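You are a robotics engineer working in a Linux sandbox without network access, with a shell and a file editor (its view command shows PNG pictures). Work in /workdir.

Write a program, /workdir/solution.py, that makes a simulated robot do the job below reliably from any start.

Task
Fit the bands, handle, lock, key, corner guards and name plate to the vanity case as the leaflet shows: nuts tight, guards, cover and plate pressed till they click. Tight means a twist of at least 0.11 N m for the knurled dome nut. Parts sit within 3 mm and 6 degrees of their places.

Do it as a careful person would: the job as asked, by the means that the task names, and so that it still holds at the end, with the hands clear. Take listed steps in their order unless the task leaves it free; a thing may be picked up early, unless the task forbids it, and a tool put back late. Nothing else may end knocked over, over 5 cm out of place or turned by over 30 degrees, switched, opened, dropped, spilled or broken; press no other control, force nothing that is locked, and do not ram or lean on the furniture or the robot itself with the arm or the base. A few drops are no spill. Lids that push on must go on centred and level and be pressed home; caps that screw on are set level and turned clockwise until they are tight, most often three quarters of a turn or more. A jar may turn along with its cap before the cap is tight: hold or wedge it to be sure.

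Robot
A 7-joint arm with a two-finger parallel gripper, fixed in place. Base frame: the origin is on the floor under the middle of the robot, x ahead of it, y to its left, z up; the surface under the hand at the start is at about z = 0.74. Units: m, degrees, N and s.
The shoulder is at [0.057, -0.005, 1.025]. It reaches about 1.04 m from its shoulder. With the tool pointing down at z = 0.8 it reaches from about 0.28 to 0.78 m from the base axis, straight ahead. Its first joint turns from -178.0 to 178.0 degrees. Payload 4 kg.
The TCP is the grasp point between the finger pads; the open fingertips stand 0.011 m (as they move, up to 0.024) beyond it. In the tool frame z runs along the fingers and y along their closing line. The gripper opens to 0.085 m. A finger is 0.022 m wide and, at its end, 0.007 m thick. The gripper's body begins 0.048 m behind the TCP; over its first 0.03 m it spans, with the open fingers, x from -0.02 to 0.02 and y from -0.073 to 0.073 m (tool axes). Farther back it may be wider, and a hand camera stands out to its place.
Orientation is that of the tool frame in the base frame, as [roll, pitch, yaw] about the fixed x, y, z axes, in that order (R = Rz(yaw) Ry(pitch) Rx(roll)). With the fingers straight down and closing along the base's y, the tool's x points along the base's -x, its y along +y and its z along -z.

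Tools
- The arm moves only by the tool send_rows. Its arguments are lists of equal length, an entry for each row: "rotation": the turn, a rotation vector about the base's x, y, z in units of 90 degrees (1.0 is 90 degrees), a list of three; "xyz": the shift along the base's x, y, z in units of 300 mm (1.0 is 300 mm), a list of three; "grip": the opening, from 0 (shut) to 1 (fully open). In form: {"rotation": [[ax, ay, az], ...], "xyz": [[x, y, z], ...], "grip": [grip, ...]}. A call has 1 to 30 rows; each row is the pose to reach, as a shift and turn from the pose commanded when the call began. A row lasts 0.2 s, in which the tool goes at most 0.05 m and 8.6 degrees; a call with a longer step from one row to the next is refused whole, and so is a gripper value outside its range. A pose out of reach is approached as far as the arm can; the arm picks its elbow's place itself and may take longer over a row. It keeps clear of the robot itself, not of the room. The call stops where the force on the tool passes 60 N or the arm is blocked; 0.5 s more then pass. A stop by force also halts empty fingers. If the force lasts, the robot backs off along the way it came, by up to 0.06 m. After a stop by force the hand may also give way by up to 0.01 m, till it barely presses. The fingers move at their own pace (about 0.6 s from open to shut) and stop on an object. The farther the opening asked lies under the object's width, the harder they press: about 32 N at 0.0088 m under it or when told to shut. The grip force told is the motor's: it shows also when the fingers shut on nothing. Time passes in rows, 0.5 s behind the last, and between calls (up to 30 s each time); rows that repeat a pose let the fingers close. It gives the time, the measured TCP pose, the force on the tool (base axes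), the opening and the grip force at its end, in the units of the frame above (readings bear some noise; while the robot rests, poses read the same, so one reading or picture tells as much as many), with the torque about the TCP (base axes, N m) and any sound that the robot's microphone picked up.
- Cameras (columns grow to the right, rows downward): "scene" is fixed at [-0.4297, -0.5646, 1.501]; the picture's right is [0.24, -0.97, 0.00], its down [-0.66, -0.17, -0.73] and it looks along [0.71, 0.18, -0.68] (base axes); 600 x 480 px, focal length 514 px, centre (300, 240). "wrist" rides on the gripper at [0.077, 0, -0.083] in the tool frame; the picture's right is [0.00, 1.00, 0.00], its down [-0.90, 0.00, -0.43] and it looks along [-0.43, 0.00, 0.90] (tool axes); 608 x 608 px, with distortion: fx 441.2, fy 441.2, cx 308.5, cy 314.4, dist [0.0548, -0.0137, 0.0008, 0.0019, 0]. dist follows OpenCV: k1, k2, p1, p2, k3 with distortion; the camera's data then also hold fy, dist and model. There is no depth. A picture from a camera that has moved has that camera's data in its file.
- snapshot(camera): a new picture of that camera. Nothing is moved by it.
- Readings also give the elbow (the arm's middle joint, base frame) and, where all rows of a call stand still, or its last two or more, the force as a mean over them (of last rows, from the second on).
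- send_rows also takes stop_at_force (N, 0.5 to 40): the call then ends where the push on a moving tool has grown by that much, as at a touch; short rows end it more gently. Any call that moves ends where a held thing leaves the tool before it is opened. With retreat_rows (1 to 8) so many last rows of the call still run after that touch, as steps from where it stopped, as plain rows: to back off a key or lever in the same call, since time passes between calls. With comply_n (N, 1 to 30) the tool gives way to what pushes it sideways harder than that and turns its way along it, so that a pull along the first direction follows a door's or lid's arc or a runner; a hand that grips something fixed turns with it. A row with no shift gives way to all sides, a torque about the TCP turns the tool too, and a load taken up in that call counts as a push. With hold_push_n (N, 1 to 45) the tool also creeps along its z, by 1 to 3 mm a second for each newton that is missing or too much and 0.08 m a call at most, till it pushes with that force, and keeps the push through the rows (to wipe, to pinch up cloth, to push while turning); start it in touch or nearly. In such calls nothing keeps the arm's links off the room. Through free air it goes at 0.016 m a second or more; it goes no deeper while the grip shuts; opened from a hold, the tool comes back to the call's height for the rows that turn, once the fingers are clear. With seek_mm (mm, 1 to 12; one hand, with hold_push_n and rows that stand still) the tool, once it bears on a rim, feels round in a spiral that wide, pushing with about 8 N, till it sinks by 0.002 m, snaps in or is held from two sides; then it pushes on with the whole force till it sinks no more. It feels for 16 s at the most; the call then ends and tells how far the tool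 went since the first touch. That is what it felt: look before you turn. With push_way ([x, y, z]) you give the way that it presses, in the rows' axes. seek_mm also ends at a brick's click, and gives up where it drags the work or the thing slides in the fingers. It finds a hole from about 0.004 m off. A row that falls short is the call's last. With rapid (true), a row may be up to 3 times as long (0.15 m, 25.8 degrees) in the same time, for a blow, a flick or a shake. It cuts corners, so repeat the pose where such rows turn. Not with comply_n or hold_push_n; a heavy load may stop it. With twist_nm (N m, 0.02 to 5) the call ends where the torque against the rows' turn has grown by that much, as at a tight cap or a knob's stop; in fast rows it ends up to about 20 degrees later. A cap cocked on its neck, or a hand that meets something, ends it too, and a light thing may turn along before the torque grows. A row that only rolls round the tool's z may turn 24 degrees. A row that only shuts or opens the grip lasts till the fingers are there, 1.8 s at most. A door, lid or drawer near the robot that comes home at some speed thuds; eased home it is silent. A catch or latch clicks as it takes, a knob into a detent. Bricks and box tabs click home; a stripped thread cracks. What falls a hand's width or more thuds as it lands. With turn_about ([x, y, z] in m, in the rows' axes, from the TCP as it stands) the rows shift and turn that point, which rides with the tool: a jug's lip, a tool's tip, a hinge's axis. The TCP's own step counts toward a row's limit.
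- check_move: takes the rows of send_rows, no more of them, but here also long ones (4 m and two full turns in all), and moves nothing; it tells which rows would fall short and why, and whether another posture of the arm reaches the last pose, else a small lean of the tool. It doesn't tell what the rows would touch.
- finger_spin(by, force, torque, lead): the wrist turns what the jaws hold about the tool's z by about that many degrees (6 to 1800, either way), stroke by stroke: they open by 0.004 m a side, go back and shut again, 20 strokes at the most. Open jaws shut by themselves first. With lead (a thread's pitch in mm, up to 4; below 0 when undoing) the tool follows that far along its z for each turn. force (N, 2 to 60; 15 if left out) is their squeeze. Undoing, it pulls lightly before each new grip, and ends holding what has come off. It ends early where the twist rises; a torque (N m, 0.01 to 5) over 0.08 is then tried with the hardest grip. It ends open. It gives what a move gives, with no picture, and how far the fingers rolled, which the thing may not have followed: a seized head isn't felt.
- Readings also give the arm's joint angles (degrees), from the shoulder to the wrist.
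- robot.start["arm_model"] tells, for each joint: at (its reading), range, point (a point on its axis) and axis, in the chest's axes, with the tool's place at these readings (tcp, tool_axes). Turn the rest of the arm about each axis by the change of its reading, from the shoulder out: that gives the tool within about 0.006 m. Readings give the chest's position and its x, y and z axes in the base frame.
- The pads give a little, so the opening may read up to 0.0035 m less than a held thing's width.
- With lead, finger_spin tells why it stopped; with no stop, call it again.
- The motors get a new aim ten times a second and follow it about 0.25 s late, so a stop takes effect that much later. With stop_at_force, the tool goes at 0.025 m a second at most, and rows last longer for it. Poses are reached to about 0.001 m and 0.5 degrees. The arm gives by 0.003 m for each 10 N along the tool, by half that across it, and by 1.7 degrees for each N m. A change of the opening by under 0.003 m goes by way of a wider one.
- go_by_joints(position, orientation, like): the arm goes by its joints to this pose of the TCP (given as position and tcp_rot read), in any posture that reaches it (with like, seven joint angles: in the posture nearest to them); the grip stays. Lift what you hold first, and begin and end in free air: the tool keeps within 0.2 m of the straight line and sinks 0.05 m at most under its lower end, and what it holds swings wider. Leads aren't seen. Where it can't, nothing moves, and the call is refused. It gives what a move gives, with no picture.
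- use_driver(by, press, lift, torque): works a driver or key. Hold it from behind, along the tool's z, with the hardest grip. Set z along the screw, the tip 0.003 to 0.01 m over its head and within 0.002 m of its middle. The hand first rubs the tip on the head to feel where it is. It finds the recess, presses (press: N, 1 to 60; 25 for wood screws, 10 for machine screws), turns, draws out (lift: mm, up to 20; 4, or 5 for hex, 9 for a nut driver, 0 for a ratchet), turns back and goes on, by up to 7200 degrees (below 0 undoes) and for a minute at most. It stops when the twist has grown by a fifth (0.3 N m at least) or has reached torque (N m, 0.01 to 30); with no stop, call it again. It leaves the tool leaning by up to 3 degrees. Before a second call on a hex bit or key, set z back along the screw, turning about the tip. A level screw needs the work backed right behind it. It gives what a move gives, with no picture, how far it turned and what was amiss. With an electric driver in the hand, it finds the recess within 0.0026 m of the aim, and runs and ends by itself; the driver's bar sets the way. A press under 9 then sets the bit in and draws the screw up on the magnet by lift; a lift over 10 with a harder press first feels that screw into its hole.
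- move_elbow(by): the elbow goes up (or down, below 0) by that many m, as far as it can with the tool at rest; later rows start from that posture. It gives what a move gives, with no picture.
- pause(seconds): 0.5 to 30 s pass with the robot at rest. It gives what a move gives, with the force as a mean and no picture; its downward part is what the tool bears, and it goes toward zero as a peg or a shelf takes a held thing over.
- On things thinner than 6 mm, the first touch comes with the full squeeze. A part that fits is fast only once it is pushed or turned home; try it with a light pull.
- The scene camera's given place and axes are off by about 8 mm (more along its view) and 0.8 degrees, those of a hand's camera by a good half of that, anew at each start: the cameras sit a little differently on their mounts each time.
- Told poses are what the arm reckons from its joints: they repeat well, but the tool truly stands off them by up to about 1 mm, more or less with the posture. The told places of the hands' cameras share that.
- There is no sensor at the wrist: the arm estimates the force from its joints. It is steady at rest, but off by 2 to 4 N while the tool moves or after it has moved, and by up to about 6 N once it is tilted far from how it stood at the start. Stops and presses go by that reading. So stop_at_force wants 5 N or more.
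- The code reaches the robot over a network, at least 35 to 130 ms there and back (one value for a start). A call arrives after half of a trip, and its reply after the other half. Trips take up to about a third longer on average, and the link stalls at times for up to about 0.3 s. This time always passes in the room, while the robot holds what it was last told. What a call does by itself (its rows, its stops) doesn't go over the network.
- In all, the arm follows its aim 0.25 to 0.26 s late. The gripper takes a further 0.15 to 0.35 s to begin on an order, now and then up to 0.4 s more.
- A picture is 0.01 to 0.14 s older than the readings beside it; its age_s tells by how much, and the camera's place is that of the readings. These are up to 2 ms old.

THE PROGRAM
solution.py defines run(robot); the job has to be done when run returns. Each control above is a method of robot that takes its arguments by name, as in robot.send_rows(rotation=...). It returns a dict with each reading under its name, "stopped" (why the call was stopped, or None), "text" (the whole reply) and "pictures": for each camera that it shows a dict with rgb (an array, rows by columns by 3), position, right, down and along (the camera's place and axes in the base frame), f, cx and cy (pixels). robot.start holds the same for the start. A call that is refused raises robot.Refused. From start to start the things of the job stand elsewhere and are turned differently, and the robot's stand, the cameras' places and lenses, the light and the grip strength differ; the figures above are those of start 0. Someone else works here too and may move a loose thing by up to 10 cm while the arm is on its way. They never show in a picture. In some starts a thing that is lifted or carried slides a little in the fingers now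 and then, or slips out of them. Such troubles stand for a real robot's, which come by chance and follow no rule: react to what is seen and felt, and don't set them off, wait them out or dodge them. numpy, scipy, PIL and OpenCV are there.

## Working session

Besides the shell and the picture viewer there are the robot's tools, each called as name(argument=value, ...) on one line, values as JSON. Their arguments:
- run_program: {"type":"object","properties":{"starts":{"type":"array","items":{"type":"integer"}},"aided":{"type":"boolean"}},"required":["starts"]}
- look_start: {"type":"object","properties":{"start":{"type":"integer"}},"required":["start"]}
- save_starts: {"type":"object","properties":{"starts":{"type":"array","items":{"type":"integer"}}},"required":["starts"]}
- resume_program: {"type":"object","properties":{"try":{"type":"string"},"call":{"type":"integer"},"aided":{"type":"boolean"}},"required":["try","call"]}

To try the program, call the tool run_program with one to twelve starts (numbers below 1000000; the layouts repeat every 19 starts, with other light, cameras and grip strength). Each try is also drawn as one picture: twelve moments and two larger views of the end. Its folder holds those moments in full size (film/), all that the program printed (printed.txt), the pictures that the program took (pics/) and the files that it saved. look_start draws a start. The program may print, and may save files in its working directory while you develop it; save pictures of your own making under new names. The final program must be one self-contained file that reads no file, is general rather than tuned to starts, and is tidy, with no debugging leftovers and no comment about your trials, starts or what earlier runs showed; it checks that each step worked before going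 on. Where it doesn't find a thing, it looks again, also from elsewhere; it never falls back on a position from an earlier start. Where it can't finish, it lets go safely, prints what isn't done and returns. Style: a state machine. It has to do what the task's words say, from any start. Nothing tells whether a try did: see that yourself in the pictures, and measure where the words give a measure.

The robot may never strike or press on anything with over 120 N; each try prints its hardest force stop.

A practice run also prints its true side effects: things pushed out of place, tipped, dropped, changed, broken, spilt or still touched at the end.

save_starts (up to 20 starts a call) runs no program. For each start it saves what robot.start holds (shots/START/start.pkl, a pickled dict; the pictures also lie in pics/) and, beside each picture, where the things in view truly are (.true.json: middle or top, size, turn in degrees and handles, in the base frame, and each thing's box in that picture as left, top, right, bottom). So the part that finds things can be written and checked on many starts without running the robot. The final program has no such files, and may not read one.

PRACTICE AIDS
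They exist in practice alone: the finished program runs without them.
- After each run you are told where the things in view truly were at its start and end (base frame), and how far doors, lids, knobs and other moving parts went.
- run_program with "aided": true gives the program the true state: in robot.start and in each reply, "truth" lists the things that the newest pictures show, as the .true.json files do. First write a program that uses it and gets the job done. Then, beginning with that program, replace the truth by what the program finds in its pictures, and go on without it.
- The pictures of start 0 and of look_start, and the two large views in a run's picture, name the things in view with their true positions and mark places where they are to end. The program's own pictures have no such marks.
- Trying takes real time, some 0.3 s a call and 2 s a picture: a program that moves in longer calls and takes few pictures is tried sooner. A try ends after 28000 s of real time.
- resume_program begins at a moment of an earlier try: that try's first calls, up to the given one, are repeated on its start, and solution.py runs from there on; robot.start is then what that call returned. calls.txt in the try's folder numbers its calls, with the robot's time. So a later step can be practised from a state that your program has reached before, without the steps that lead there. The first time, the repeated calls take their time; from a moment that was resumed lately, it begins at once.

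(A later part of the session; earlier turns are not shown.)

```bash
cd /workdir && cat src/e_arm.py src/f_plan.py
```

```text
# ---------------------------------------------------------------- the arm and what it may run into

SHOULDER = np.array([0.06, 0.0, 1.025])
UPPER_ARM, FOREARM, HAND_LENGTH = 0.4208, 0.3143, 0.3095
WRIST_REACH = (0.262, 0.718)
JOINT_LIMITS = np.array([170, 115, 170, 143, 150, 113, 163])
CAMERA_MOUNT = shift(0.077, 0, -0.083) @ turn("y", -25.47) @ turn("z", 90)
WIDE_OPEN = 85.0
PAD_HALF_WIDTH, PAD_THICKNESS = 11.0, 6.7
GIVE = 0.3 * MM     # how far the arm yields to each newton along the tool
ROBOT_STAND = Shape([lathe([(65, -290), (65, 60)], sides=12), slab(200, 200, -330, -285)], spacing=10)


def joints_for(T):
    """Joint angles with the elbow up for a pose of the tool, or None if it is out of easy reach."""
    wrist = T[:3, 3] - HAND_LENGTH * T[:3, 2] - SHOULDER
    d = np.linalg.norm(wrist)
    if not WRIST_REACH[0] < d < WRIST_REACH[1] or np.hypot(*wrist[:2]) < 0.17:
        return None
    q1 = heading(wrist)
    q2 = lean(wrist / d) - np.degrees(np.arccos((UPPER_ARM ** 2 - FOREARM ** 2 + d * d) / (2 * d * UPPER_ARM)))
    q4 = np.degrees(np.arccos((d * d - UPPER_ARM ** 2 - FOREARM ** 2) / (2 * UPPER_ARM * FOREARM)))
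    forearm = turn("z", q1) @ turn("y", q2 + q4)
    hand = forearm[:3, :3].T @ T[:3, 2]
    q5, q6 = -heading(hand), lean(hand)
    flange = forearm @ turn("z", -q5) @ turn("y", q6)
    q = np.array([q1, q2, 0.0, q4, q5, q6, wrap(180 - heading(flange[:3, :3].T @ T[:3, 0]))])
    return q if q6 > 15 and np.all(np.abs(q) < JOINT_LIMITS) else None


def tool_at(q):
    return (shift(*SHOULDER) @ turn("z", q[0]) @ turn("y", q[1]) @ shift(z=UPPER_ARM)
            @ turn("z", -q[2]) @ turn("y", q[3]) @ shift(z=FOREARM)
            @ turn("z", -q[4]) @ turn("y", q[5]) @ shift(z=HAND_LENGTH) @ turn("z", 180 - q[6]))


def raised(T, z):
    """The pose lifted to at least z, and drawn in or out as far as the arm needs for that."""
    T = moved(T, UP * max(z - T[2, 3], 0))
    wrist = T[:3, 3] - HAND_LENGTH * T[:3, 2] - SHOULDER
    out = unit(wrist * (1, 1, 0))
    for step in sorted(np.arange(-0.2, 0.12, 0.01), key=abs):
        if joints_for(moved(T, step * out)) is not None:
            return moved(T, step * out)
    return None


def fingertip(opening):
    """How far the fingertips stand beyond the TCP (mm)."""
    return np.sqrt(57.15 ** 2 - (opening / 2 - 5.5) ** 2) - 32.95


def finger_boxes(opening):
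    """Pad, finger and links of either side in the tool's frame, as rows of x0, x1, y0, y1, z0, z1 (mm)."""
    tip, pad = fingertip(opening), opening / 2
    side = np.array([[-PAD_HALF_WIDTH, PAD_HALF_WIDTH, pad, pad + PAD_THICKNESS, tip - 38, tip],
                     [-7.5, 7.5, pad + 6, pad + 13, tip - 45, tip - 5],
                     [-14.5, 14.5, pad, pad + 20, -60, tip - 33],
                     [-19.5, 19.5, pad, pad + 34, -60, tip - 44]])
    return np.vstack([side, side[:, [0, 1, 3, 2, 4, 5]] * (1, 1, -1, -1, 1, 1)])


HAND_BOXES = np.array([[-23, 23, -76, 76, -105, -45],       # the gripper's body
                       [-42, 42, -45, 45, -150, -76],       # its housing
                       [-50, 50, -50, 50, -365, -135],      # the wrist
                       [55, 106, -20, 20, -125, -72],       # the camera
                       [0, 82, -50, 50, -190, -118]])       # its bracket


@dataclass(eq=False)
class Thing:
    shape: Shape
    pose: np.ndarray

    @property
    def middle(self):
        return apply(self.pose, self.shape.middle)

    @property
    def planes(self):
        back = inv(self.pose)
        return [planes @ back for planes in self.shape.planes]


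class Room:
    """The table and the things on it, as obstacles to the hand."""

    def __init__(self, table, things):
        self.table, self.things = table, things
        points = np.vstack([apply(thing.pose, thing.shape.point) for thing in things])
        self.points = points[np.unique(np.round(points / (2.5 * MM)), axis=0, return_index=True)[1]]
        self.blocks = np.array([planes for thing in things for planes in thing.planes if len(planes) == 6])

    def clearance(self, T, opening, load=None):
        """The least gap (mm) between the hand at T, with the corners of a load, and the obstacles."""
        boxes = np.vstack([finger_boxes(opening), HAND_BOXES]) * MM
        if load is not None:
            boxes = np.vstack([boxes, np.c_[load.min(axis=0), load.max(axis=0)].ravel()])
        corners = apply(T, boxes[:, list(itertools.product((0, 1), (2, 3), (4, 5)))].reshape(-1, 3))
        least = min(corners[:, 2].min() - self.table, 0.05,
                    (self.blocks[..., :3] @ corners.T + self.blocks[..., 3:]).max(axis=1).min())
        low, high = boxes[:, ::2], boxes[:, 1::2]
        points = apply(inv(T), self.points)
        points = points[np.all((points > low.min(axis=0) - least) & (points < high.max(axis=0) + least), axis=1)]
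        if least > 0 and len(points):
            least = min(least, np.maximum(low[:, None] - points, points - high[:, None]).max(axis=2).min())
        return least / MM

    def passable(self, path, opening, load, margin):
        """Whether a row of poses keeps the margin (mm), or near its ends not much less than they do."""
        ends = [(T, self.clearance(T, opening, load)) for T in (path[0], path[-1])]
        return all(self.clearance(T, opening, load)
                   >= min(margin, *(room - 0.3 * abs(room) + 4 * margin * gap(T, end)[0] for end, room in ends))
                   for T in path[1:-1])


def screens(things, eye, middle, radius):
    """The solids of the things that may hide from the eye what lies within the radius of the middle."""
    sight = middle - eye
    found = []
    for thing in things:
        share = np.clip((thing.middle - eye) @ sight / (sight @ sight), 0, 1)
        if np.linalg.norm(eye + share * sight - thing.middle) < thing.shape.radius + radius:
            found += thing.planes
    return found


class Setback(Exception):
    """A step has not worked out."""


def straight(A, B, step=0.02, degrees=5.0):
    distance, angle = gap(A, B)
    n = int(np.ceil(max(distance / step, angle / degrees, 1)))
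    return [between(A, B, k / n) for k in range(n + 1)]


def swing(q0, q1):
    n = int(np.abs(q1 - q0).max() / 2.5) + 1
    return [tool_at(q0 + (q1 - q0) * k / n) for k in range(n + 1)]


class Arm:
    def __init__(self, robot):
        self.robot = robot
        self.reading = robot.start
        self.aim, self.aim_age = self.pose, 3       # the commanded pose, and how many readings that rests on
        self.asked = WIDE_OPEN
        self.camera_error = np.eye(4)
        self.load = None                            # the corners of what is held, in the tool's frame
        self.clicks = 0

    @property
    def pose(self):
        return pose(Rotation.from_euler("xyz", self.reading["tcp_rot"], degrees=True).as_matrix(),
                    self.reading["position"])

    @property
    def joints(self):
        return np.array(self.reading["joint angles"], float)

    @property
    def opening(self):
        return float(np.clip(self.reading["gripper_width"] / MM, 0, WIDE_OPEN))

    @property
    def stopped(self):
        return self.reading["stopped"] or ""

    def holds(self, width):
        """Whether the fingers have stopped on something about that wide (mm)."""
        return self.opening > self.asked + 0.4 * (width - self.asked) and abs(self.opening - width) < 5

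    def note(self, reading, aim=None, tied=False):
        """Take a reply in. Where the robot has set its own aim, that is worked out from the readings.

        A hand that is tied to something fixed stands off its aim, so its readings tell nothing of that.
        """
        self.reading = reading
        self.clicks += any(sound in str(reading.get("heard", "")) for sound in ("click", "snap"))
        if aim is not None and not self.stopped and tied:
            self.aim = aim
        elif aim is None or self.stopped or gap(aim, self.pose)[0] > 2 * MM or gap(aim, self.pose)[1] > 1.5:
            self.aim, self.aim_age = self.pose, 0
        else:
            self.aim_age += 1
            self.aim = between(aim, self.pose, 1 / self.aim_age)
        if "left the tool" in self.stopped:
            raise Setback("the part has slipped out of the fingers")
        return not self.stopped

    def follow(self, path, openings=None, tied=False, **options):
        """Go through the poses; tell if nothing has stopped that."""
        openings = openings or [self.asked] * len(path)
        for first in range(0, len(path), 30):
            rows, grips = path[first:first + 30], openings[first:first + 30]
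            reading = self.robot.send_rows(
                rotation=[(rotvec(T @ inv(self.aim)) / (np.pi / 2)).tolist() for T in rows],
                xyz=[((T[:3, 3] - self.aim[:3, 3]) / 0.3).tolist() for T in rows],
                grip=[grip / WIDE_OPEN for grip in grips], **options)
            self.asked = grips[-1]
            if not self.note(reading, None if "hold_push_n" in options else rows[-1], tied):
                return False
        return True

    def line(self, T, step=0.03):
        if not self.follow(straight(self.aim, T, step, 7.0)[1:]):
            raise Setback(self.stopped)

    def feel(self, T, force, step=0.002):
        """Creep toward a pose; tell if the hand has touched something on the way."""
        return not self.follow(straight(self.aim, T, step)[1:], stop_at_force=force)

    def push(self, force, roll=0, **options):
        """Press downward, rolling by so many degrees meanwhile; give the pose that the tool got to."""
        angles = [0] * 4 + list(np.linspace(0, roll, int(np.ceil(roll / 8)) + 1)[1:])
        self.follow([self.aim @ turn("z", a) for a in angles], hold_push_n=force, push_way=[0, 0, -1], **options)
        reached = self.pose
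        if not self.stopped:
            self.aim = moved(reached, -GIVE * max(self.reading["wrist_force"][2], 0) * UP)
            self.follow([reached], tied=True)
        return reached

    def grip(self, *openings):
        self.follow([self.aim] * len(openings), [float(np.clip(w, 0, WIDE_OPEN)) for w in openings], tied=True)

    def ratchet(self, strokes, degrees, opening):
        """Shut the fingers, roll clockwise, open them and roll back, so many times."""
        angles = np.linspace(0, degrees, 4)
        path = [self.aim @ turn("z", a) for a in (*angles, *angles[::-1])]
        if not self.follow(path * strokes, ([0.0] * 4 + [opening] * 4) * strokes, tied=True):
            raise Setback(self.stopped)

    def jump(self, T):
        """Swing the joints to a pose."""
        q = joints_for(T)
        try:
            self.aim_age = 10
            self.note(self.robot.go_by_joints(
                position=T[:3, 3].tolist(), like=q.tolist(),
                orientation=Rotation.from_matrix(T[:3, :3]).as_euler("xyz", degrees=True).tolist()), T)
        except self.robot.Refused:
            self.follow(swing(self.joints, q)[1:])
        if self.stopped:
            raise Setback(self.stopped)

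    def _short_way(self, A, B, room, margin=10):
        """Whether the joints can follow the straight way between two poses, and nothing is in it."""
        path = straight(A, B)
        joints = [joints_for(T) for T in path[1:]]
        if any(q is None for q in joints) or np.abs(np.diff(joints, axis=0)).max(initial=0) > 25:
            return False
        return room.passable(path, self.opening, self.load, margin)

    def _way_up(self, T, z, room):
        """Poses that lead from T up into free air."""
        for margin, back in itertools.product((10, 1), (0, 0.05, 0.1)):
            way = [T, T @ shift(z=-back), raised(T @ shift(z=-back), z)]
            if way[-1] is not None and all(self._short_way(A, B, room, margin)
                                           for A, B in zip(way, way[1:]) if gap(A, B)[0] > MM):
                return way if room.clearance(way[-1], self.opening, self.load) > 40 else None
        return None

    def _route(self, goal, room):
        """The way up from here, the poses to swing through, and the way down to the goal."""
        for height in (0.17, 0.23, 0.30, 0.38):
            up, down = (self._way_up(T, room.table + height, room) for T in (self.aim, goal))
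            if up is None or down is None:
                continue
            drawn_in = [tool_at(np.array([q[0], 14, 0, 76, 0, 90, q[6]])) for q in map(joints_for, (up[-1], down[-1]))]
            for stops in ([], drawn_in[:1], drawn_in[1:], drawn_in):
                route = [up[-1], *stops, down[-1]]
                if all(room.passable(swing(joints_for(A), joints_for(B)), self.opening, self.load, 40)
                       for A, B in zip(route, route[1:])):
                    return up, route[1:], down[::-1]
        raise Setback("there is no free way for the hand")

    def _through(self, poses):
        path = [T for A, B in zip([self.aim, *poses], poses) if gap(A, B)[0] > 0.2 * MM or gap(A, B)[1] > 0.1
                for T in straight(A, B, 0.03, 7.0)[1:]]
        if not self.follow(path):
            raise Setback(self.stopped)

    def travel(self, goal, room):
        """Bring the tool to a pose through free air."""
        q = joints_for(goal)
        if q is None:
            raise Setback("the place is out of reach")
        down = [goal]
        if np.abs(q - self.joints).max() > 70 or not self._short_way(self.aim, goal, room):
            up, stops, down = self._route(goal, room)
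            self._through(up)
            for T in stops:
                self.jump(T)
        self._through(down)
        distance, angle = gap(self.pose, goal)
        if distance > 5 * MM or angle > 3:
            raise Setback("the arm has fallen short of its aim")

    def look(self):
        """A new picture of the hand's camera, with the fingers left out."""
        view = View(self.robot.snapshot(camera="wrist")["pictures"]["wrist"])
        view.tool = pose((view.camera @ inv(CAMERA_MOUNT))[:3, :3], self.reading["position"])
        view.camera = view.tool @ CAMERA_MOUNT @ self.camera_error
        view.fingers = [apply(view.tool, box(*b) * MM) for b in finger_boxes(self.opening)]
        view.blank(view.fingers)
        return view


# ---------------------------------------------------------------- choosing grasps and viewpoints

@dataclass
class Grasp:
    pinch: Pinch
    tool: np.ndarray        # the tool's pose in the part's frame
    opening: float          # of the fingers as they come (mm)
    goal: np.ndarray        # where the part is to go
    cost: float


LET_GO = 5.0
TIP_MARGIN = 0.7
STROKE = 60.0       # how far the fingers can roll on a nut beside the bridge's block


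def pad_place(pinch, axes, floors):
    """Where on the pads the pinch's centre is best had, if the fingertips are to stay above the floors.

    Gives how far the centre then is inside the pads' rim, off their middle and behind their tips (mm).
    """
    across = np.arange(-10.5, 10.6, 0.5)
    depth = np.full(len(across), float(pinch.depth))
    for normal, height in floors:
        nx, ny, nz = normal @ axes[:3, :3]
        room = (height - TIP_MARGIN - PAD_HALF_WIDTH * abs(nx) - across * nx
                - (pinch.width / 2 + LET_GO / 2 + PAD_THICKNESS) * abs(ny))
        depth = np.minimum(depth, room / max(-nz, 1e-3))
    bite = np.minimum(depth, PAD_HALF_WIDTH - np.abs(across))
    best = np.argmax(bite - 0.05 * np.abs(across))
    return bite[best], across[best], depth[best]


def strain(T, q):
    """How awkward a pose is for the arm."""
    return (lean(-T[:3, 2]) / 40) ** 2 + max(abs(q[6]) - 120, 0) / 60 + max(32 - q[3], q[3] - 120, 0) / 20 + max(30 - q[5], 0) / 20


def best_grasp(kind, at, goals, room, failed=(), steepest=90):
    """The best grasp with which a part can be taken where it is and set down at one of the goals.

    goals holds pairs of a pose and a cost; grasps like those that have failed count as worse.
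    """
    def floor(T, pinch):
        return T[2, :3], ((pinch.centre - kind.shape.corners / MM) @ T[2, :3]).max() + pinch.under

    queue, ticket = [], itertools.count()
    for pinch, pitch, flip in itertools.product(kind.pinches, np.arange(-180, 180, 6), (0, 180)):
        axes = pinch.axes @ turn("y", pitch) @ turn("z", flip)
        if lean(-at[:3, :3] @ axes[:3, 2]) > 72 or (q := joints_for(at @ axes @ shift(z=-0.02))) is None:
            continue
        own = [] if pinch.floor is None else [(UP, pinch.centre[2] - pinch.floor)]
        floors = own + [floor(at, pinch)]
        cost = (pinch.cost + strain(at @ axes, q) + min(abs(pitch), 180 - abs(pitch)) / 20
                + sum(max(1.5 - gap(axes, other)[1] / 20, 0) for other in failed))
        for goal, goal_cost in goals:
            tilt = lean(-goal[:3, :3] @ axes[:3, 2])
            if tilt <= min(steepest, 72):
                queue.append((cost + goal_cost + (tilt / 40) ** 2, next(ticket), pinch, axes, floors, goal))
    heapq.heapify(queue)

    def free_way(T, opening):
        gaps = [room.clearance(T, opening)]
        for back in (0.012, 0.03):
            gaps.append(room.clearance(T @ shift(z=-back), opening) if min(gaps) > 0.3 else 0)
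        return min(gaps[1:]) if min(gaps) > 0.3 else 0

    best, ways_in = None, {}
    while queue and (best is None or queue[0][0] < best.cost):
        cost, _, pinch, axes, floors, goal = heapq.heappop(queue)
        bite, across, deepest = pad_place(pinch, axes, floors + [floor(goal, pinch)])
        for depth in deepest - np.arange(0, bite - 0.2, 1.0):
            tool = axes @ shift(-across * MM, 0, (depth - fingertip(pinch.width)) * MM)
            take, give = at @ tool, moved(goal @ tool, pinch.under * MM * UP)
            key = tool.round(4).tobytes()
            if key not in ways_in:
                ways_in[key] = (0, 0)
                if all(joints_for(T) is not None for T in (take, take @ shift(z=-0.035), moved(take, 0.03 * UP))):
                    openings = np.minimum(pinch.width + np.array([6, 12]), WIDE_OPEN)
                    ways_in[key] = max((min(free_way(take, w), (w - pinch.width) / 2), w) for w in openings)
            room_in, opening = ways_in[key]
            if not room_in:
                continue
            q = joints_for(give)
            if q is None or joints_for(moved(give, 0.07 * UP)) is None:
                break
            room_out = min(free_way(give, min(pinch.width + LET_GO, WIDE_OPEN)), 6)
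            if room_out:
                cost += (1 - min(bite, depth) / pinch.depth + 3 / room_in + 3 / room_out - 1
                         + strain(give, q) - (lean(-give[:3, 2]) / 40) ** 2)
                if best is None or cost < best.cost:
                    best = Grasp(pinch, tool, opening, goal, cost)
                break
    return best


def best_goal(held, opening, goals, room, hover):
    """The best of the goals for a part that is in the hand already, if it may be let go so high (mm) over it."""
    options = []
    for goal, cost in goals:
        give = moved(goal @ inv(held), hover * MM * UP)
        if (q := joints_for(give)) is not None and joints_for(moved(give, 0.06 * UP)) is not None:
            options.append((cost + strain(give, q), goal, give))
    for _, goal, give in sorted(options, key=lambda option: option[0]):
        if all(room.clearance(give @ shift(z=-back), opening) > 0 for back in (0, 0.015, 0.03)):
            return goal
    return None


def stroke_start(place, room):
    """The tool's pose at which the strokes on a seated nut begin: the fingers shut across the bridge."""
    options = []
    for facing in (90, -90):
        start = place @ seat(0, 0, fingertip(NUT_WIDTH) + 2.5, facing + STROKE / 2) @ turn("x", 180)
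        poses = [start @ turn("z", a) for a in (0, STROKE / 2, STROKE)]
        if all(joints_for(T) is not None for T in (*poses, moved(start, 0.07 * UP))):
            free = min(room.clearance(moved(T, 0.04 * UP), NUT_WIDTH) for T in poses)
            options.append((max(strain(T, joints_for(T)) for T in poses) + 10 / max(free, 0.1), facing, start))
    if not options:
        raise Setback("the stud is out of reach")
    return min(options)[2]


def interim_goals(kind, at, spots):
    """Poses, with costs, in which a part may be set down to be taken anew: upright, or else less overturned."""
    up = at[2, :3]
    attitudes = [(kind.lying(*kind.rests[0])[2, :3], 0.0)]
    if lean(up) > 75:
        toward = unit(up * (1, 1, 0)) if lean(up) < 165 else np.array([0.0, 1.0, 0.0])
        attitudes += [(unit(UP + np.tan(np.radians(a)) * toward), 1 + a / 12) for a in (0, 12, 24)]
        attitudes += [(twin[2, :3], 6.0) for tilt, side in kind.rests[1:] if tilt < lean(up) - 20
                      for twin in kind.twins(kind.lying(tilt, side))[:2]]
    goals = []
    for (way, cost), (place, spot_cost), spin in itertools.product(attitudes, spots, range(0, 360, 30)):
        outward = heading(place - SHOULDER)
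        T = shift(*place) @ turn("z", outward + spin) @ kind.lying(lean(way), heading(way))
        goals.append((T, cost + spot_cost + 3 * max(T[:3, 2] @ turn("z", outward)[:3, 0], 0)))
    return goals


def aimed(target, eye, facing):
    """The tool's pose at which its camera sees the target from the eye, the picture's top heading so."""
    along = unit(target - eye)
    right = unit(np.cross(along, turn("z", facing)[:3, 0]))
    return pose(np.c_[right, np.cross(along, right), along], eye) @ turn("x", -9) @ inv(CAMERA_MOUNT)


def viewpoint(points, distance, room, joints, earlier=(), steep=(0, 17, 32)):
    """A free pose from which the points show well, and from another side than from the earlier eyes."""
    target = (points.min(axis=0) + points.max(axis=0)) / 2
    radius = np.linalg.norm(points - target, axis=1).max()
    outward = heading(target - SHOULDER)
    options = []
    for tilt, farther in itertools.product(steep, (0, 0.04, 0.09)):
        for bearing in range(0, 360, 45 if tilt else 360):
            way = (turn("z", outward + bearing) @ turn("y", tilt))[:3, 2]
            eye = target + (distance + farther) * way
            hidden = np.zeros(len(points), bool)
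            for planes in screens(room.things, eye, target, radius):
                hidden |= shadowed(planes, points, eye, -2 * MM * (depth_outside(planes, points).min() > 3 * MM))
            alike = sum(max(28 - np.degrees(np.arccos(min(way @ unit(e - target), 1))), 0) for e in earlier)
            for facing in range(-135, 136, 45):
                T = aimed(target, eye, outward + facing)
                if (q := joints_for(T)) is not None:
                    cost = 8 * hidden.mean() + alike / 6 + farther / 0.05 + np.abs(q - joints).max() / 100
                    options.append((cost + 0.3 * strain(T, q), T))
    for _, T in sorted(options, key=lambda option: option[0]):
        if room.clearance(T, WIDE_OPEN) > 25:
            return T
    raise Setback("there is no free place to look from")
```

```bash
cd /workdir && cat src/g_find.py dev/hooks.py dev/x_noguards.py
```

```text
# ---------------------------------------------------------------- finding the things on the table

WOOD_TINT = np.array([0.23, 0.42])
CELL = 0.01
FLOOR_GRID = np.dstack(np.meshgrid(np.arange(-0.8, 1.3, CELL), np.arange(-1.2, 1.2, CELL), 0.0))


def colour_cast(views):
    """How far the camera's colours are off, judged by the trays."""
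    wood = np.hstack([view.tints()[:2, view.material("wood") & view.open > 0] for view in views])
    return np.median(wood, axis=1) - WOOD_TINT if wood.size > 20000 else np.zeros(2)


def floor_map(views, material, z):
    """For each cell of a level, the pictures that show the material there less those that show another, over all."""
    votes = counts = 0
    for view in views:
        pixels = view.project(FLOOR_GRID + z * UP)
        seen = view.shows(pixels)
        votes = votes + seen * (2.0 * view.shows(pixels, view.material(material)) - 1)
        counts = counts + seen
    return np.float32(votes / np.maximum(counts, 1))


def spot(views, material, level, inside, outside, count=1):
    """Rough poses at which the inside points (mm) of a big thing show its material and the outside ones don't."""
    maps = {z: floor_map(views, material, level + z * MM) for z in {*inside[:, 2], *outside[:, 2]}}
    maps = {z: np.where(votes == 0, 0.2, (votes + 1) / 2) for z, votes in maps.items()}
    spins = np.arange(0, 360, 4)
    scores = np.zeros((len(spins), *FLOOR_GRID.shape[:2]), np.float32)
    for score, spin in zip(scores, spins):
        for points, weight in ((inside, 1.0), (outside, -0.6)):
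            for (x, y, _), z in zip(np.round(apply(turn("z", spin), points) * MM / CELL).astype(int), points[:, 2]):
                score += np.roll(maps[z], (-y, -x), (0, 1)) * (weight / len(points))
    found = []
    for _ in range(count):
        k, row, column = np.unravel_index(scores.argmax(), scores.shape)
        found.append(Fit(shift(*FLOOR_GRID[row, column, :2], level) @ turn("z", spins[k]), scores.max()))
        scores[:, np.linalg.norm(FLOOR_GRID - FLOOR_GRID[row, column], axis=2) < 0.24] = -1
    return found


def spot_oblong(views, material, level, length, width, count=1):
    steps = np.linspace(-1, 1, 5)
    lattice = np.array([[a, b, 0] for a in steps for b in steps])
    rim = lattice[np.abs(lattice).max(axis=1) == 1]
    return spot(views, material, level, lattice * (length / 2 - 10, width / 2 - 10, 0),
                rim * (length / 2 + 10, width / 2 + 10, 0), count)


def best_views(shape, T, views, count):
    """The pictures that show the most of a thing."""
    lengths = [view.outline(shape, T)[3].sum() for view in views]
    return [views[i] for i in np.argsort(lengths)[::-1][:count] if lengths[i] > 0.3 * max(lengths)]


def home_in(shape, views, guesses, radius, sigma, slack=5):
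    """The best fit of a big thing that is within the radius of one of the guesses."""
    views = best_views(shape, guesses[0], views, 3)
    starts = search(shape, views[0], guesses, radius, slack) if views else []
    fits = [fit(shape, views, start.pose, sigma, (12, 8, 8, 5, 3, 2)) for start in starts]
    return max(fits, key=lambda f: f.score, default=Fit(guesses[0]))


def find_case(views, table):
    rough, = spot_oblong(views, "red", table + CASE_SIZE[2] * MM, *CASE_SIZE[:2])
    guesses = [rough.pose @ turn("z", a + b) for a in (0, 180) for b in range(-12, 13, 2)]
    return home_in(CASE, views, guesses, 0.04, leeway(10, 10, 0.5, 3))


def find_leaflet(views, table):
    def on_board(places):
        return apply(LEAFLET_LEAN, [(0, y, z) for y, z in places]).round()

    heights = (10, 60, 120, 180, 240)
    inside = on_board(itertools.product(np.linspace(-200, 200, 13), heights))
    outside = np.vstack([on_board(itertools.product((-230, 230), heights)), [(-20, y, 0) for y in range(-200, 201, 50)]])
    rough, = spot(views, "paper", table, inside, outside)
    traced = [view.traced(view.material("print")) for view in views]
    guesses = [rough.pose @ turn("z", a) for a in range(-10, 11, 2)]
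    found = home_in(LEAFLET, traced, guesses, 0.03, leeway(20, 1, 0.1, 3), 9)
    return [Thing(LEAFLET_STAND, found.pose if found.score > 0.3 else rough.pose)] if rough.score > 0.2 else []


def find_trays(views, table):
    trays = []
    for rough in spot_oblong(views, "wood", table + 9 * MM, *np.ptp(BOARD, axis=0)[:2], count=2):
        guesses = [moved(rough.pose, -9 * MM * UP) @ turn("z", a + b) for a in (0, 180) for b in range(-6, 7, 2)]
        fits = [(home_in(shape, views, guesses, 0.025, leeway(10, 0.5, 0.1, 3)), shape) for shape in (RAIL_TRAY, BLOCK_TRAY)]
        found, shape = max(fits, key=lambda item: item[0].score)
        if found.score > 0.4:
            trays.append(Thing(shape, found.pose))
    return trays


def hand_eye(views, cases):
    """How the hand's camera sits off its told place, and the case's pose, from the case as each picture has it."""
    seen = [inv(view.camera) @ T for view, T in zip(views, cases)]
    level = shift(*cases[0][:3, 3]) @ turn("z", heading(cases[0][:3, 0]))

    def misses(x):
        errors = [inv(level @ nudge(x[6:])) @ view.tool @ CAMERA_MOUNT @ nudge(x[:6]) @ C for view, C in zip(views, seen)]
        return np.r_[np.ravel([np.r_[E[:3, 3], rotvec(E)] / leeway(0.3, 0.3, 0.1, 0.05) for E in errors]),
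                     x / np.r_[leeway(5, 8, 0.5, 0.5), leeway(50, 50, 0.15, 5)]]

    x = least_squares(misses, np.zeros(12), x_scale=1e-3, loss="soft_l1").x
    return nudge(x[:6]), level @ nudge(x[6:])


@dataclass(eq=False)
class Part(Thing):
    kind: Kind = None
    score: float = 0.0
    failed: list = field(default_factory=list)      # the grasps that have not worked
    place: np.ndarray = None                        # its seat in the case's frame
    set_aside: int = 0                              # how often it has been put down to be taken anew


@dataclass
class Blot:
    """A patch of one material in a picture."""
    view: View
    pixels: tuple
    place: np.ndarray
    size: float
    area: float     # mm squared

    def lies_on(self, things):
        solids = [apply(thing.pose, solid) for thing in things for solid in thing.shape.solids]
        return self.view.cover_of(solids)[self.pixels].mean() > 0.2


class Table:
    """What is known of the things on the table."""

    def __init__(self, case):
        self.case = Thing(CASE_BODY, case)
        self.level = case[2, 3] - CASE_SIZE[2] * MM
        self.trays, self.loose, self.fitted = [], [], []
        self.fixtures = [Thing(ROBOT_STAND, shift(*SHOULDER))]
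        self.bare = None
        self.mirages = []       # parts that a closer look has not borne out

    def mounted(self):
        return [Thing(part.shape, self.case.pose @ part.pose) for part in self.fitted]

    def room(self, without=None):
        things = [self.case, *self.fixtures, *self.trays, *self.loose, *self.mounted()]
        return Room(self.level, [thing for thing in things if thing is not without])

    def unblocked(self, views, middle, radius, without=None):
        """The pictures that face a place, with all that may stand before it as screens."""
        things = [t for t in (self.case, *self.fixtures, *self.loose, *self.mounted()) if t is not without]
        return [view.screened(screens(things, view.eye, middle, radius)) for view in views
                if view.shows(view.project(middle + ring(radius / 2, 0, sides=6))).any()]

    def ground(self, place):
        """The height of what a thing at that place would lie on."""
        for thing, top in ((self.case, CASE_SIZE[2]), *((tray, 9) for tray in self.trays)):
            if depth_outside(thing.planes[0], np.r_[place[:2], self.level + 4 * MM]) < 0:
                return self.level + top * MM
        return self.level

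    def merit(self, kind, views, found):
        """How well a fit explains the pictures: by its edges, and by filling a patch of its material."""
        fill, overlap = [], []
        for view in views:
            cover = view.cover_of([apply(found.pose, solid) for solid in kind.shape.solids]) & view.open
            patch = view.material(kind.material)
            both = np.count_nonzero(cover & patch)
            around = cv2.dilate(cover, np.ones((15, 15), np.uint8)) & patch
            fill.append(both / (np.count_nonzero(cover) + 1))
            overlap.append(both / (np.count_nonzero(cover | around) + 1))
        corners = apply(found.pose, kind.shape.corners)
        sunk = max(self.level - corners[:, 2].min(), -depth_outside(self.case.planes[0], corners).min())
        return (2 * found.score + max(overlap)) / 3 * min(max(fill) / 0.6, 1) - max(sunk / MM - 4, 0) / 30

    def match(self, kind, views, place, radius, without=None, hint=None, lead=None):
        """The best fit of a kind of part lying within the radius of a place."""
        views = self.unblocked(views, place, kind.shape.radius + radius, without)
        foot = shift(*place[:2], self.ground(place))
        views = best_views(kind.shape, foot @ kind.lying(0, 0), views, 3)
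        if not views:
            return Fit(foot)
        lead = lead or views[0]
        step = min(15, round(0.3 / kind.shape.radius))
        slack = 2 * round(0.0016 * lead.focal[0] / np.linalg.norm(lead.eye - place)) + 1
        starts = [] if hint is None else [hint]
        for rests, count in ((kind.rests[:1], 2), (kind.rests[1:], 3)):
            guesses = [foot @ turn("z", a) @ kind.lying(tilt, side) for tilt, side in rests
                       for a in range(0, 360 if tilt % 180 else int(kind.symmetry) or 1, step)]
            starts += [start.pose for start in search(kind.shape, lead, guesses, radius, slack, count)]
        fits = [fit(kind.shape, views, T, leeway(6, 6, 6, 8), (10, 8, 5, 3, 2)) for T in starts]
        for found in fits:
            unusual = lean(found.pose[:3, 2]) > kind.rests[0][0] + 35
            found.score = self.merit(kind, views, found) - 0.04 * unusual
        return max(fits, key=lambda f: f.score, default=Fit(foot))

    def refine(self, part, views, guess):
        """The pose of a loose part, taken to lie flat unless the pictures speak against it."""
        views = self.unblocked(views, part.middle, part.shape.radius, part)
        free = fit(part.shape, views, guess, leeway(2, 2, 4, 4), (5, 3, 2, 2))
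        ups = [twin[2, :3] for rest in part.kind.rests for twin in part.kind.twins(part.kind.lying(*rest))]
        up = free.pose[:3, :3] @ max(ups, key=lambda up: up @ free.pose[2, :3])
        middle = shift(*apply(free.pose, part.shape.middle))
        level = middle @ nudge(np.r_[0, 0, 0, np.cross(up, UP)]) @ inv(middle) @ free.pose
        flat = fit(part.shape, views, level, leeway(2, 2, 0.02, 4), (4, 3, 2))
        dbg("refine", free, flat)  #DBG
        shot(views[0], [(part.shape, free.pose)], "refine")  #DBG
        return flat if lean(up) < 7 and flat.score > free.score - 0.025 else free

    def blots(self, views, material):
        """The patches of a material that no known thing accounts for."""
        known = [apply(t.pose, s) for t in (*self.fixtures, *self.loose, *self.mounted()) for s in t.shape.solids]
        known += [apply(self.case.pose, solid) for solid in CASE_TRIM]
        found = []
        for view in views:
            ahead = [solid for solid in known if apply(inv(view.camera), solid)[:, 2].max() > 0.05]
            mask = view.material(material) & (1 - cv2.dilate(view.cover_of(ahead), np.ones((7, 7), np.uint8)))
            count, labels, stats, centres = cv2.connectedComponentsWithStats(mask)
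            for k in range(1, count):
                place = view.on_level(centres[k], self.case.pose[2, 3] + 0.008)
                if self.ground(place) < self.level + 0.05:
                    place = view.on_level(centres[k], self.level + 0.015)
                scale = np.linalg.norm(place - view.eye) / view.focal[0]
                size, area = np.hypot(*stats[k, 2:4]) * scale, stats[k, 4] * (scale / MM) ** 2
                if area > 90 and size < 0.35 and self.over_table(place):
                    cut = np.any(cv2.dilate(np.uint8(labels == k), None) > view.open)
                    found.append((scale + cut, Blot(view, np.nonzero(labels == k), place, size, area)))
        return [blot for _, blot in sorted(found, key=lambda item: item[0])]

    def over_table(self, place):
        near = np.linalg.norm(FLOOR_GRID[..., :2] - place[:2], axis=2) < 0.05
        within_reach = np.linalg.norm((place - SHOULDER)[:2]) < 1.0
        return within_reach and (self.ground(place) > self.level or self.bare[near].mean() > 0.15)

    def free_spots(self, part):
        """A few places within easy reach where there is room for the part and the hand, with their costs."""
        inland = cv2.erode(np.uint8(self.bare), np.ones((9, 9), np.uint8)) > 0
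        for tray in self.trays:
            inland |= depth_outside(tray.planes[0], FLOOR_GRID + (self.level + 4 * MM) * UP) < 0
        standing = np.vstack([apply(t.pose, t.shape.corners) for t in (self.case, *self.trays, *self.fixtures[1:])])
        rim = ConvexHull(standing[:, :2]).equations
        inland &= (FLOOR_GRID[..., :2] @ rim[:, :2].T + rim[:, 2]).max(axis=2) < -0.05
        cells = FLOOR_GRID[inland] + (self.level + 4 * MM) * UP
        points = self.room(part).points
        space = cKDTree(points[:, :2]).query(cells[:, :2])[0] - part.shape.radius
        walls = cKDTree(points[points[:, 2] > self.level + 0.06, :2]).query(cells[:, :2])[0]
        for thing in (self.case, *self.fixtures):
            space[depth_outside(thing.planes[0], cells) < 0] = 0
        reach = np.linalg.norm((cells - SHOULDER)[:, :2], axis=1)
        cost = ((reach - 0.5) / 0.16) ** 2 + 0.02 / np.maximum(space, 1e-4) + (0.07 / (walls + 1e-4)) ** 2
        spots = []
        while len(spots) < 3 and cost.min(initial=9) < 5:
            cell = cells[cost.argmin()]
            spots.append((np.r_[cell[:2], self.ground(cell)], cost.min()))
            cost[np.linalg.norm(cells - cell, axis=1) < 0.09] = 9
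        return spots

    def missing(self, kind):
        return (sum(k is kind for k, _ in LEAFLET_STEPS)
                - sum(part.kind is kind for part in self.loose + self.fitted))

    def take_stock(self, views):
        """Add the parts that show in the pictures and are not yet known."""
        for tray in self.trays:
            if tray.shape is BLOCK_TRAY and self.missing(KEY) > 0:
                stand = tray.pose @ seat(*KEY_STAND, 9)
                found = fit(KEY.shape, [view.screened(tray.planes) for view in views], stand, leeway(1.5, 0.5, 2, 2), (4, 3, 2))
                if found.score > 0.25 and found.length > 40:
                    self.admit(Part(KEY.shape, found.pose, KEY, found.score))
        for material in ("brass", "dark", "leather", "steel"):
            kinds = [kind for kind in dict.fromkeys(k for k, _ in LEAFLET_STEPS[len(self.fitted):]) if kind.material == material]
            if any(self.missing(kind) > 0 for kind in kinds):
                tried = []
                while self.recognise(views, kinds, self.blots(views, material), tried):
                    pass
        self.loose.sort(key=lambda part: part.score)
        for part in list(self.loose):
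            if self.missing(part.kind) < 0:
                self.loose.remove(part)

    def recognise(self, views, kinds, blots, tried):
        """Add the parts that the blots turn out to be, and note the places of the other blots as tried."""
        new = []
        for blot in blots:
            if blot.lies_on(new) or sum(np.linalg.norm(blot.place - place) < 0.02 for place in tried) > 1:
                continue
            fits = [(self.match(kind, views, blot.place, min(abs(blot.size / 2 - kind.shape.radius) + 0.015, 0.08),
                                lead=blot.view), kind)
                    for kind in kinds if blot.area > 0.12 * (kind.shape.radius / MM) ** 2]
            found, kind = max(fits, key=lambda item: item[0].score, default=(Fit(None), None))
            if found.score > RECOGNISED and self.admit(Part(kind.shape, found.pose, kind, found.score)):
                new.append(self.loose[-1])
            else:
                tried.append(blot.place)
        return new

    def admit(self, part):
        """Add a part, unless another is there already or closer looks have spoken against it."""
        def near(other):
            return np.linalg.norm(other.middle - part.middle) < 0.012

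        doubts = sum(near(other) and other.kind is part.kind for other in self.mirages)
        if any(map(near, self.loose)) or doubts and part.score < RECOGNISED + 0.12 * doubts:
            return False
        self.loose.append(part)
        return True


RECOGNISED = 0.5




import pickle, time as _time, traceback
np.set_printoptions(precision=3, suppress=True, linewidth=200)
_LOG = {"f": None, "n": 0, "t": 0.0, "shots": 0, "dir": "."}
def _fmt(x):
    if isinstance(x, Fit): return "Fit(%.2f %d %s)" % (x.score, x.length, _fmt(x.pose))
    if isinstance(x, Part): return "\n   <%s %.2f %s>" % (x.kind.name, x.score, _fmt(x.pose))
    if isinstance(x, np.ndarray) and x.shape == (4, 4):
        if gap(x, np.eye(4))[1] < 20: return "[%.2f %.2f %.2f | %.1f %.1f %.1f]" % (*x[:3, 3] * 1000, *np.degrees(rotvec(x)))
        return "[%.1f %.1f %.1f y%.1f t%.1f]" % (*x[:3, 3] * 1000, heading(x[:3, 0]), lean(x[:3, 2]))
    if isinstance(x, float): return "%.3f" % x
    if isinstance(x, (tuple, list)): return "(" + " ".join(map(_fmt, x)) + ")"
    return str(x)
def dbg(*a, show=False):
    line = "%d %.0fs " % (_LOG["n"], _LOG["t"]) + " ".join(map(_fmt, a))
    if _LOG["f"]: _LOG["f"].write(line + "\n"); _LOG["f"].flush()
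    elif _LOG.get("print"): print(line)
def shot(view, items, tag):
    if not _LOG["f"]: return
    outs = [view.outline(s, T)[1] for s, T in items]
    px = view.project(apply(items[0][1], items[0][0].corners)).clip(0, 608); c = (px.min(0) + px.max(0)) / 2; r = np.ptp(px, axis=0).max() / 2 + 25
    k = 250 / r; M = np.array([[k, 0, 250 - c[0] * k], [0, k, 250 - c[1] * k]]); im = cv2.warpAffine(view.rgb, M, (500, 500), flags=cv2.INTER_CUBIC)
    for p, col in zip(outs, [(0, 255, 255), (255, 0, 255), (0, 0, 255)] * 9):
        for q in p @ M[:, :2].T + M[:, 2]: cv2.circle(im, (int(q[0] * 16), int(q[1] * 16)), 12, col, -1, cv2.LINE_AA, 4)
    cv2.putText(im, "%d %s" % (_LOG["n"], tag), (3, 16), 0, 0.55, (255, 255, 255), 1, cv2.LINE_AA)
    _LOG.setdefault("ims", []).append((_LOG["n"], tag, cv2.imencode(".jpg", im)[1]))
class _Spy:
    def __init__(s, robot): s.r = robot; s.start = robot.start; s.Refused = robot.Refused; s.calls = [("start", {}, s.slim(robot.start))]
    def slim(s, r):
        r = dict(r); r["pictures"] = {c: {k: v for k, v in p.items() if k != "rgb"} for c, p in (r.get("pictures") or {}).items()}; return r
    def __getattr__(s, name):
        def call(**kw):
            try: r = getattr(s.r, name)(**kw)
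            except s.Refused as e: s.calls.append((name, kw, str(e))); dbg("   REFUSED", name, e); raise
            s.calls.append((name, kw, s.slim(r))); _LOG["n"] += 1; _LOG["t"] = r.get("time", _LOG["t"])
            if "position" in r:
                dbg("   .", name, len(kw.get("grip", [])), {k: v for k, v in kw.items() if k not in ("rotation", "xyz", "grip", "position", "orientation", "like")} or "",
                    "w%.1f" % (r["gripper_width"] * 1000), "F", np.array(r["wrist_force"]).round(1), "Mz", r["wrist_torque"][2], "z%.1f" % (r["position"][2] * 1000), "q", ",".join("%d" % x for x in r["joint angles"]), (r["stopped"] or "")[8:70],
                    *["%s=%s" % (k, v) for k, v in r.items() if k not in s.start and not k.startswith(("joints allow", "stopped", "mean force")) and k not in ("stopped", "text", "truth")])
            return r
        return call
def keep(job, name):
    import io
    names = {id(v): k for k, v in globals().items() if isinstance(v, (Shape, Kind))}
    names.update({id(v.shape): k + ".shape" for k, v in globals().items() if isinstance(v, Kind)})
    memo = {}
    def plain(x):
        if id(x) in memo: return memo[id(x)]
        if id(x) in names or isinstance(x, (View, _Spy)): return x
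        if isinstance(x, (list, tuple)): o = memo[id(x)] = type(x)(map(plain, x)); return o
        if isinstance(x, (Job, Arm, Table, Thing, Grasp, Pinch, Fit)):
            o = memo[id(x)] = {"__c": type(x).__name__}; o.update({k: plain(v) for k, v in vars(x).items()}); return o
        return x
    class P(pickle.Pickler):
        def persistent_id(s, x): return "-" if isinstance(x, (View, _Spy, Enum, Exception)) else names.get(id(x))
    if _LOG["f"]: b = io.BytesIO(); P(b).dump(plain(job)); _LOG.setdefault("states", []).append((_LOG["n"], name, b.getvalue()))
def run(robot):
    _LOG["f"] = open("log.txt", "w"); spy = _Spy(robot); t = _time.process_time()
    try: Job(spy).run()
    except Exception: dbg(traceback.format_exc()); print(traceback.format_exc()[-400:])
    dbg("cpu", _time.process_time() - t)
    pickle.dump(spy.calls, open("calls.pkl", "wb")); pickle.dump(_LOG.get("ims", []), open("shots.pkl", "wb")); pickle.dump(_LOG.get("states", []), open("states.pkl", "wb"))
_init = Job.__init__
def _new(self, robot):
    _init(self, robot); self.todo = self.todo[4:]
Job.__init__ = _new
```

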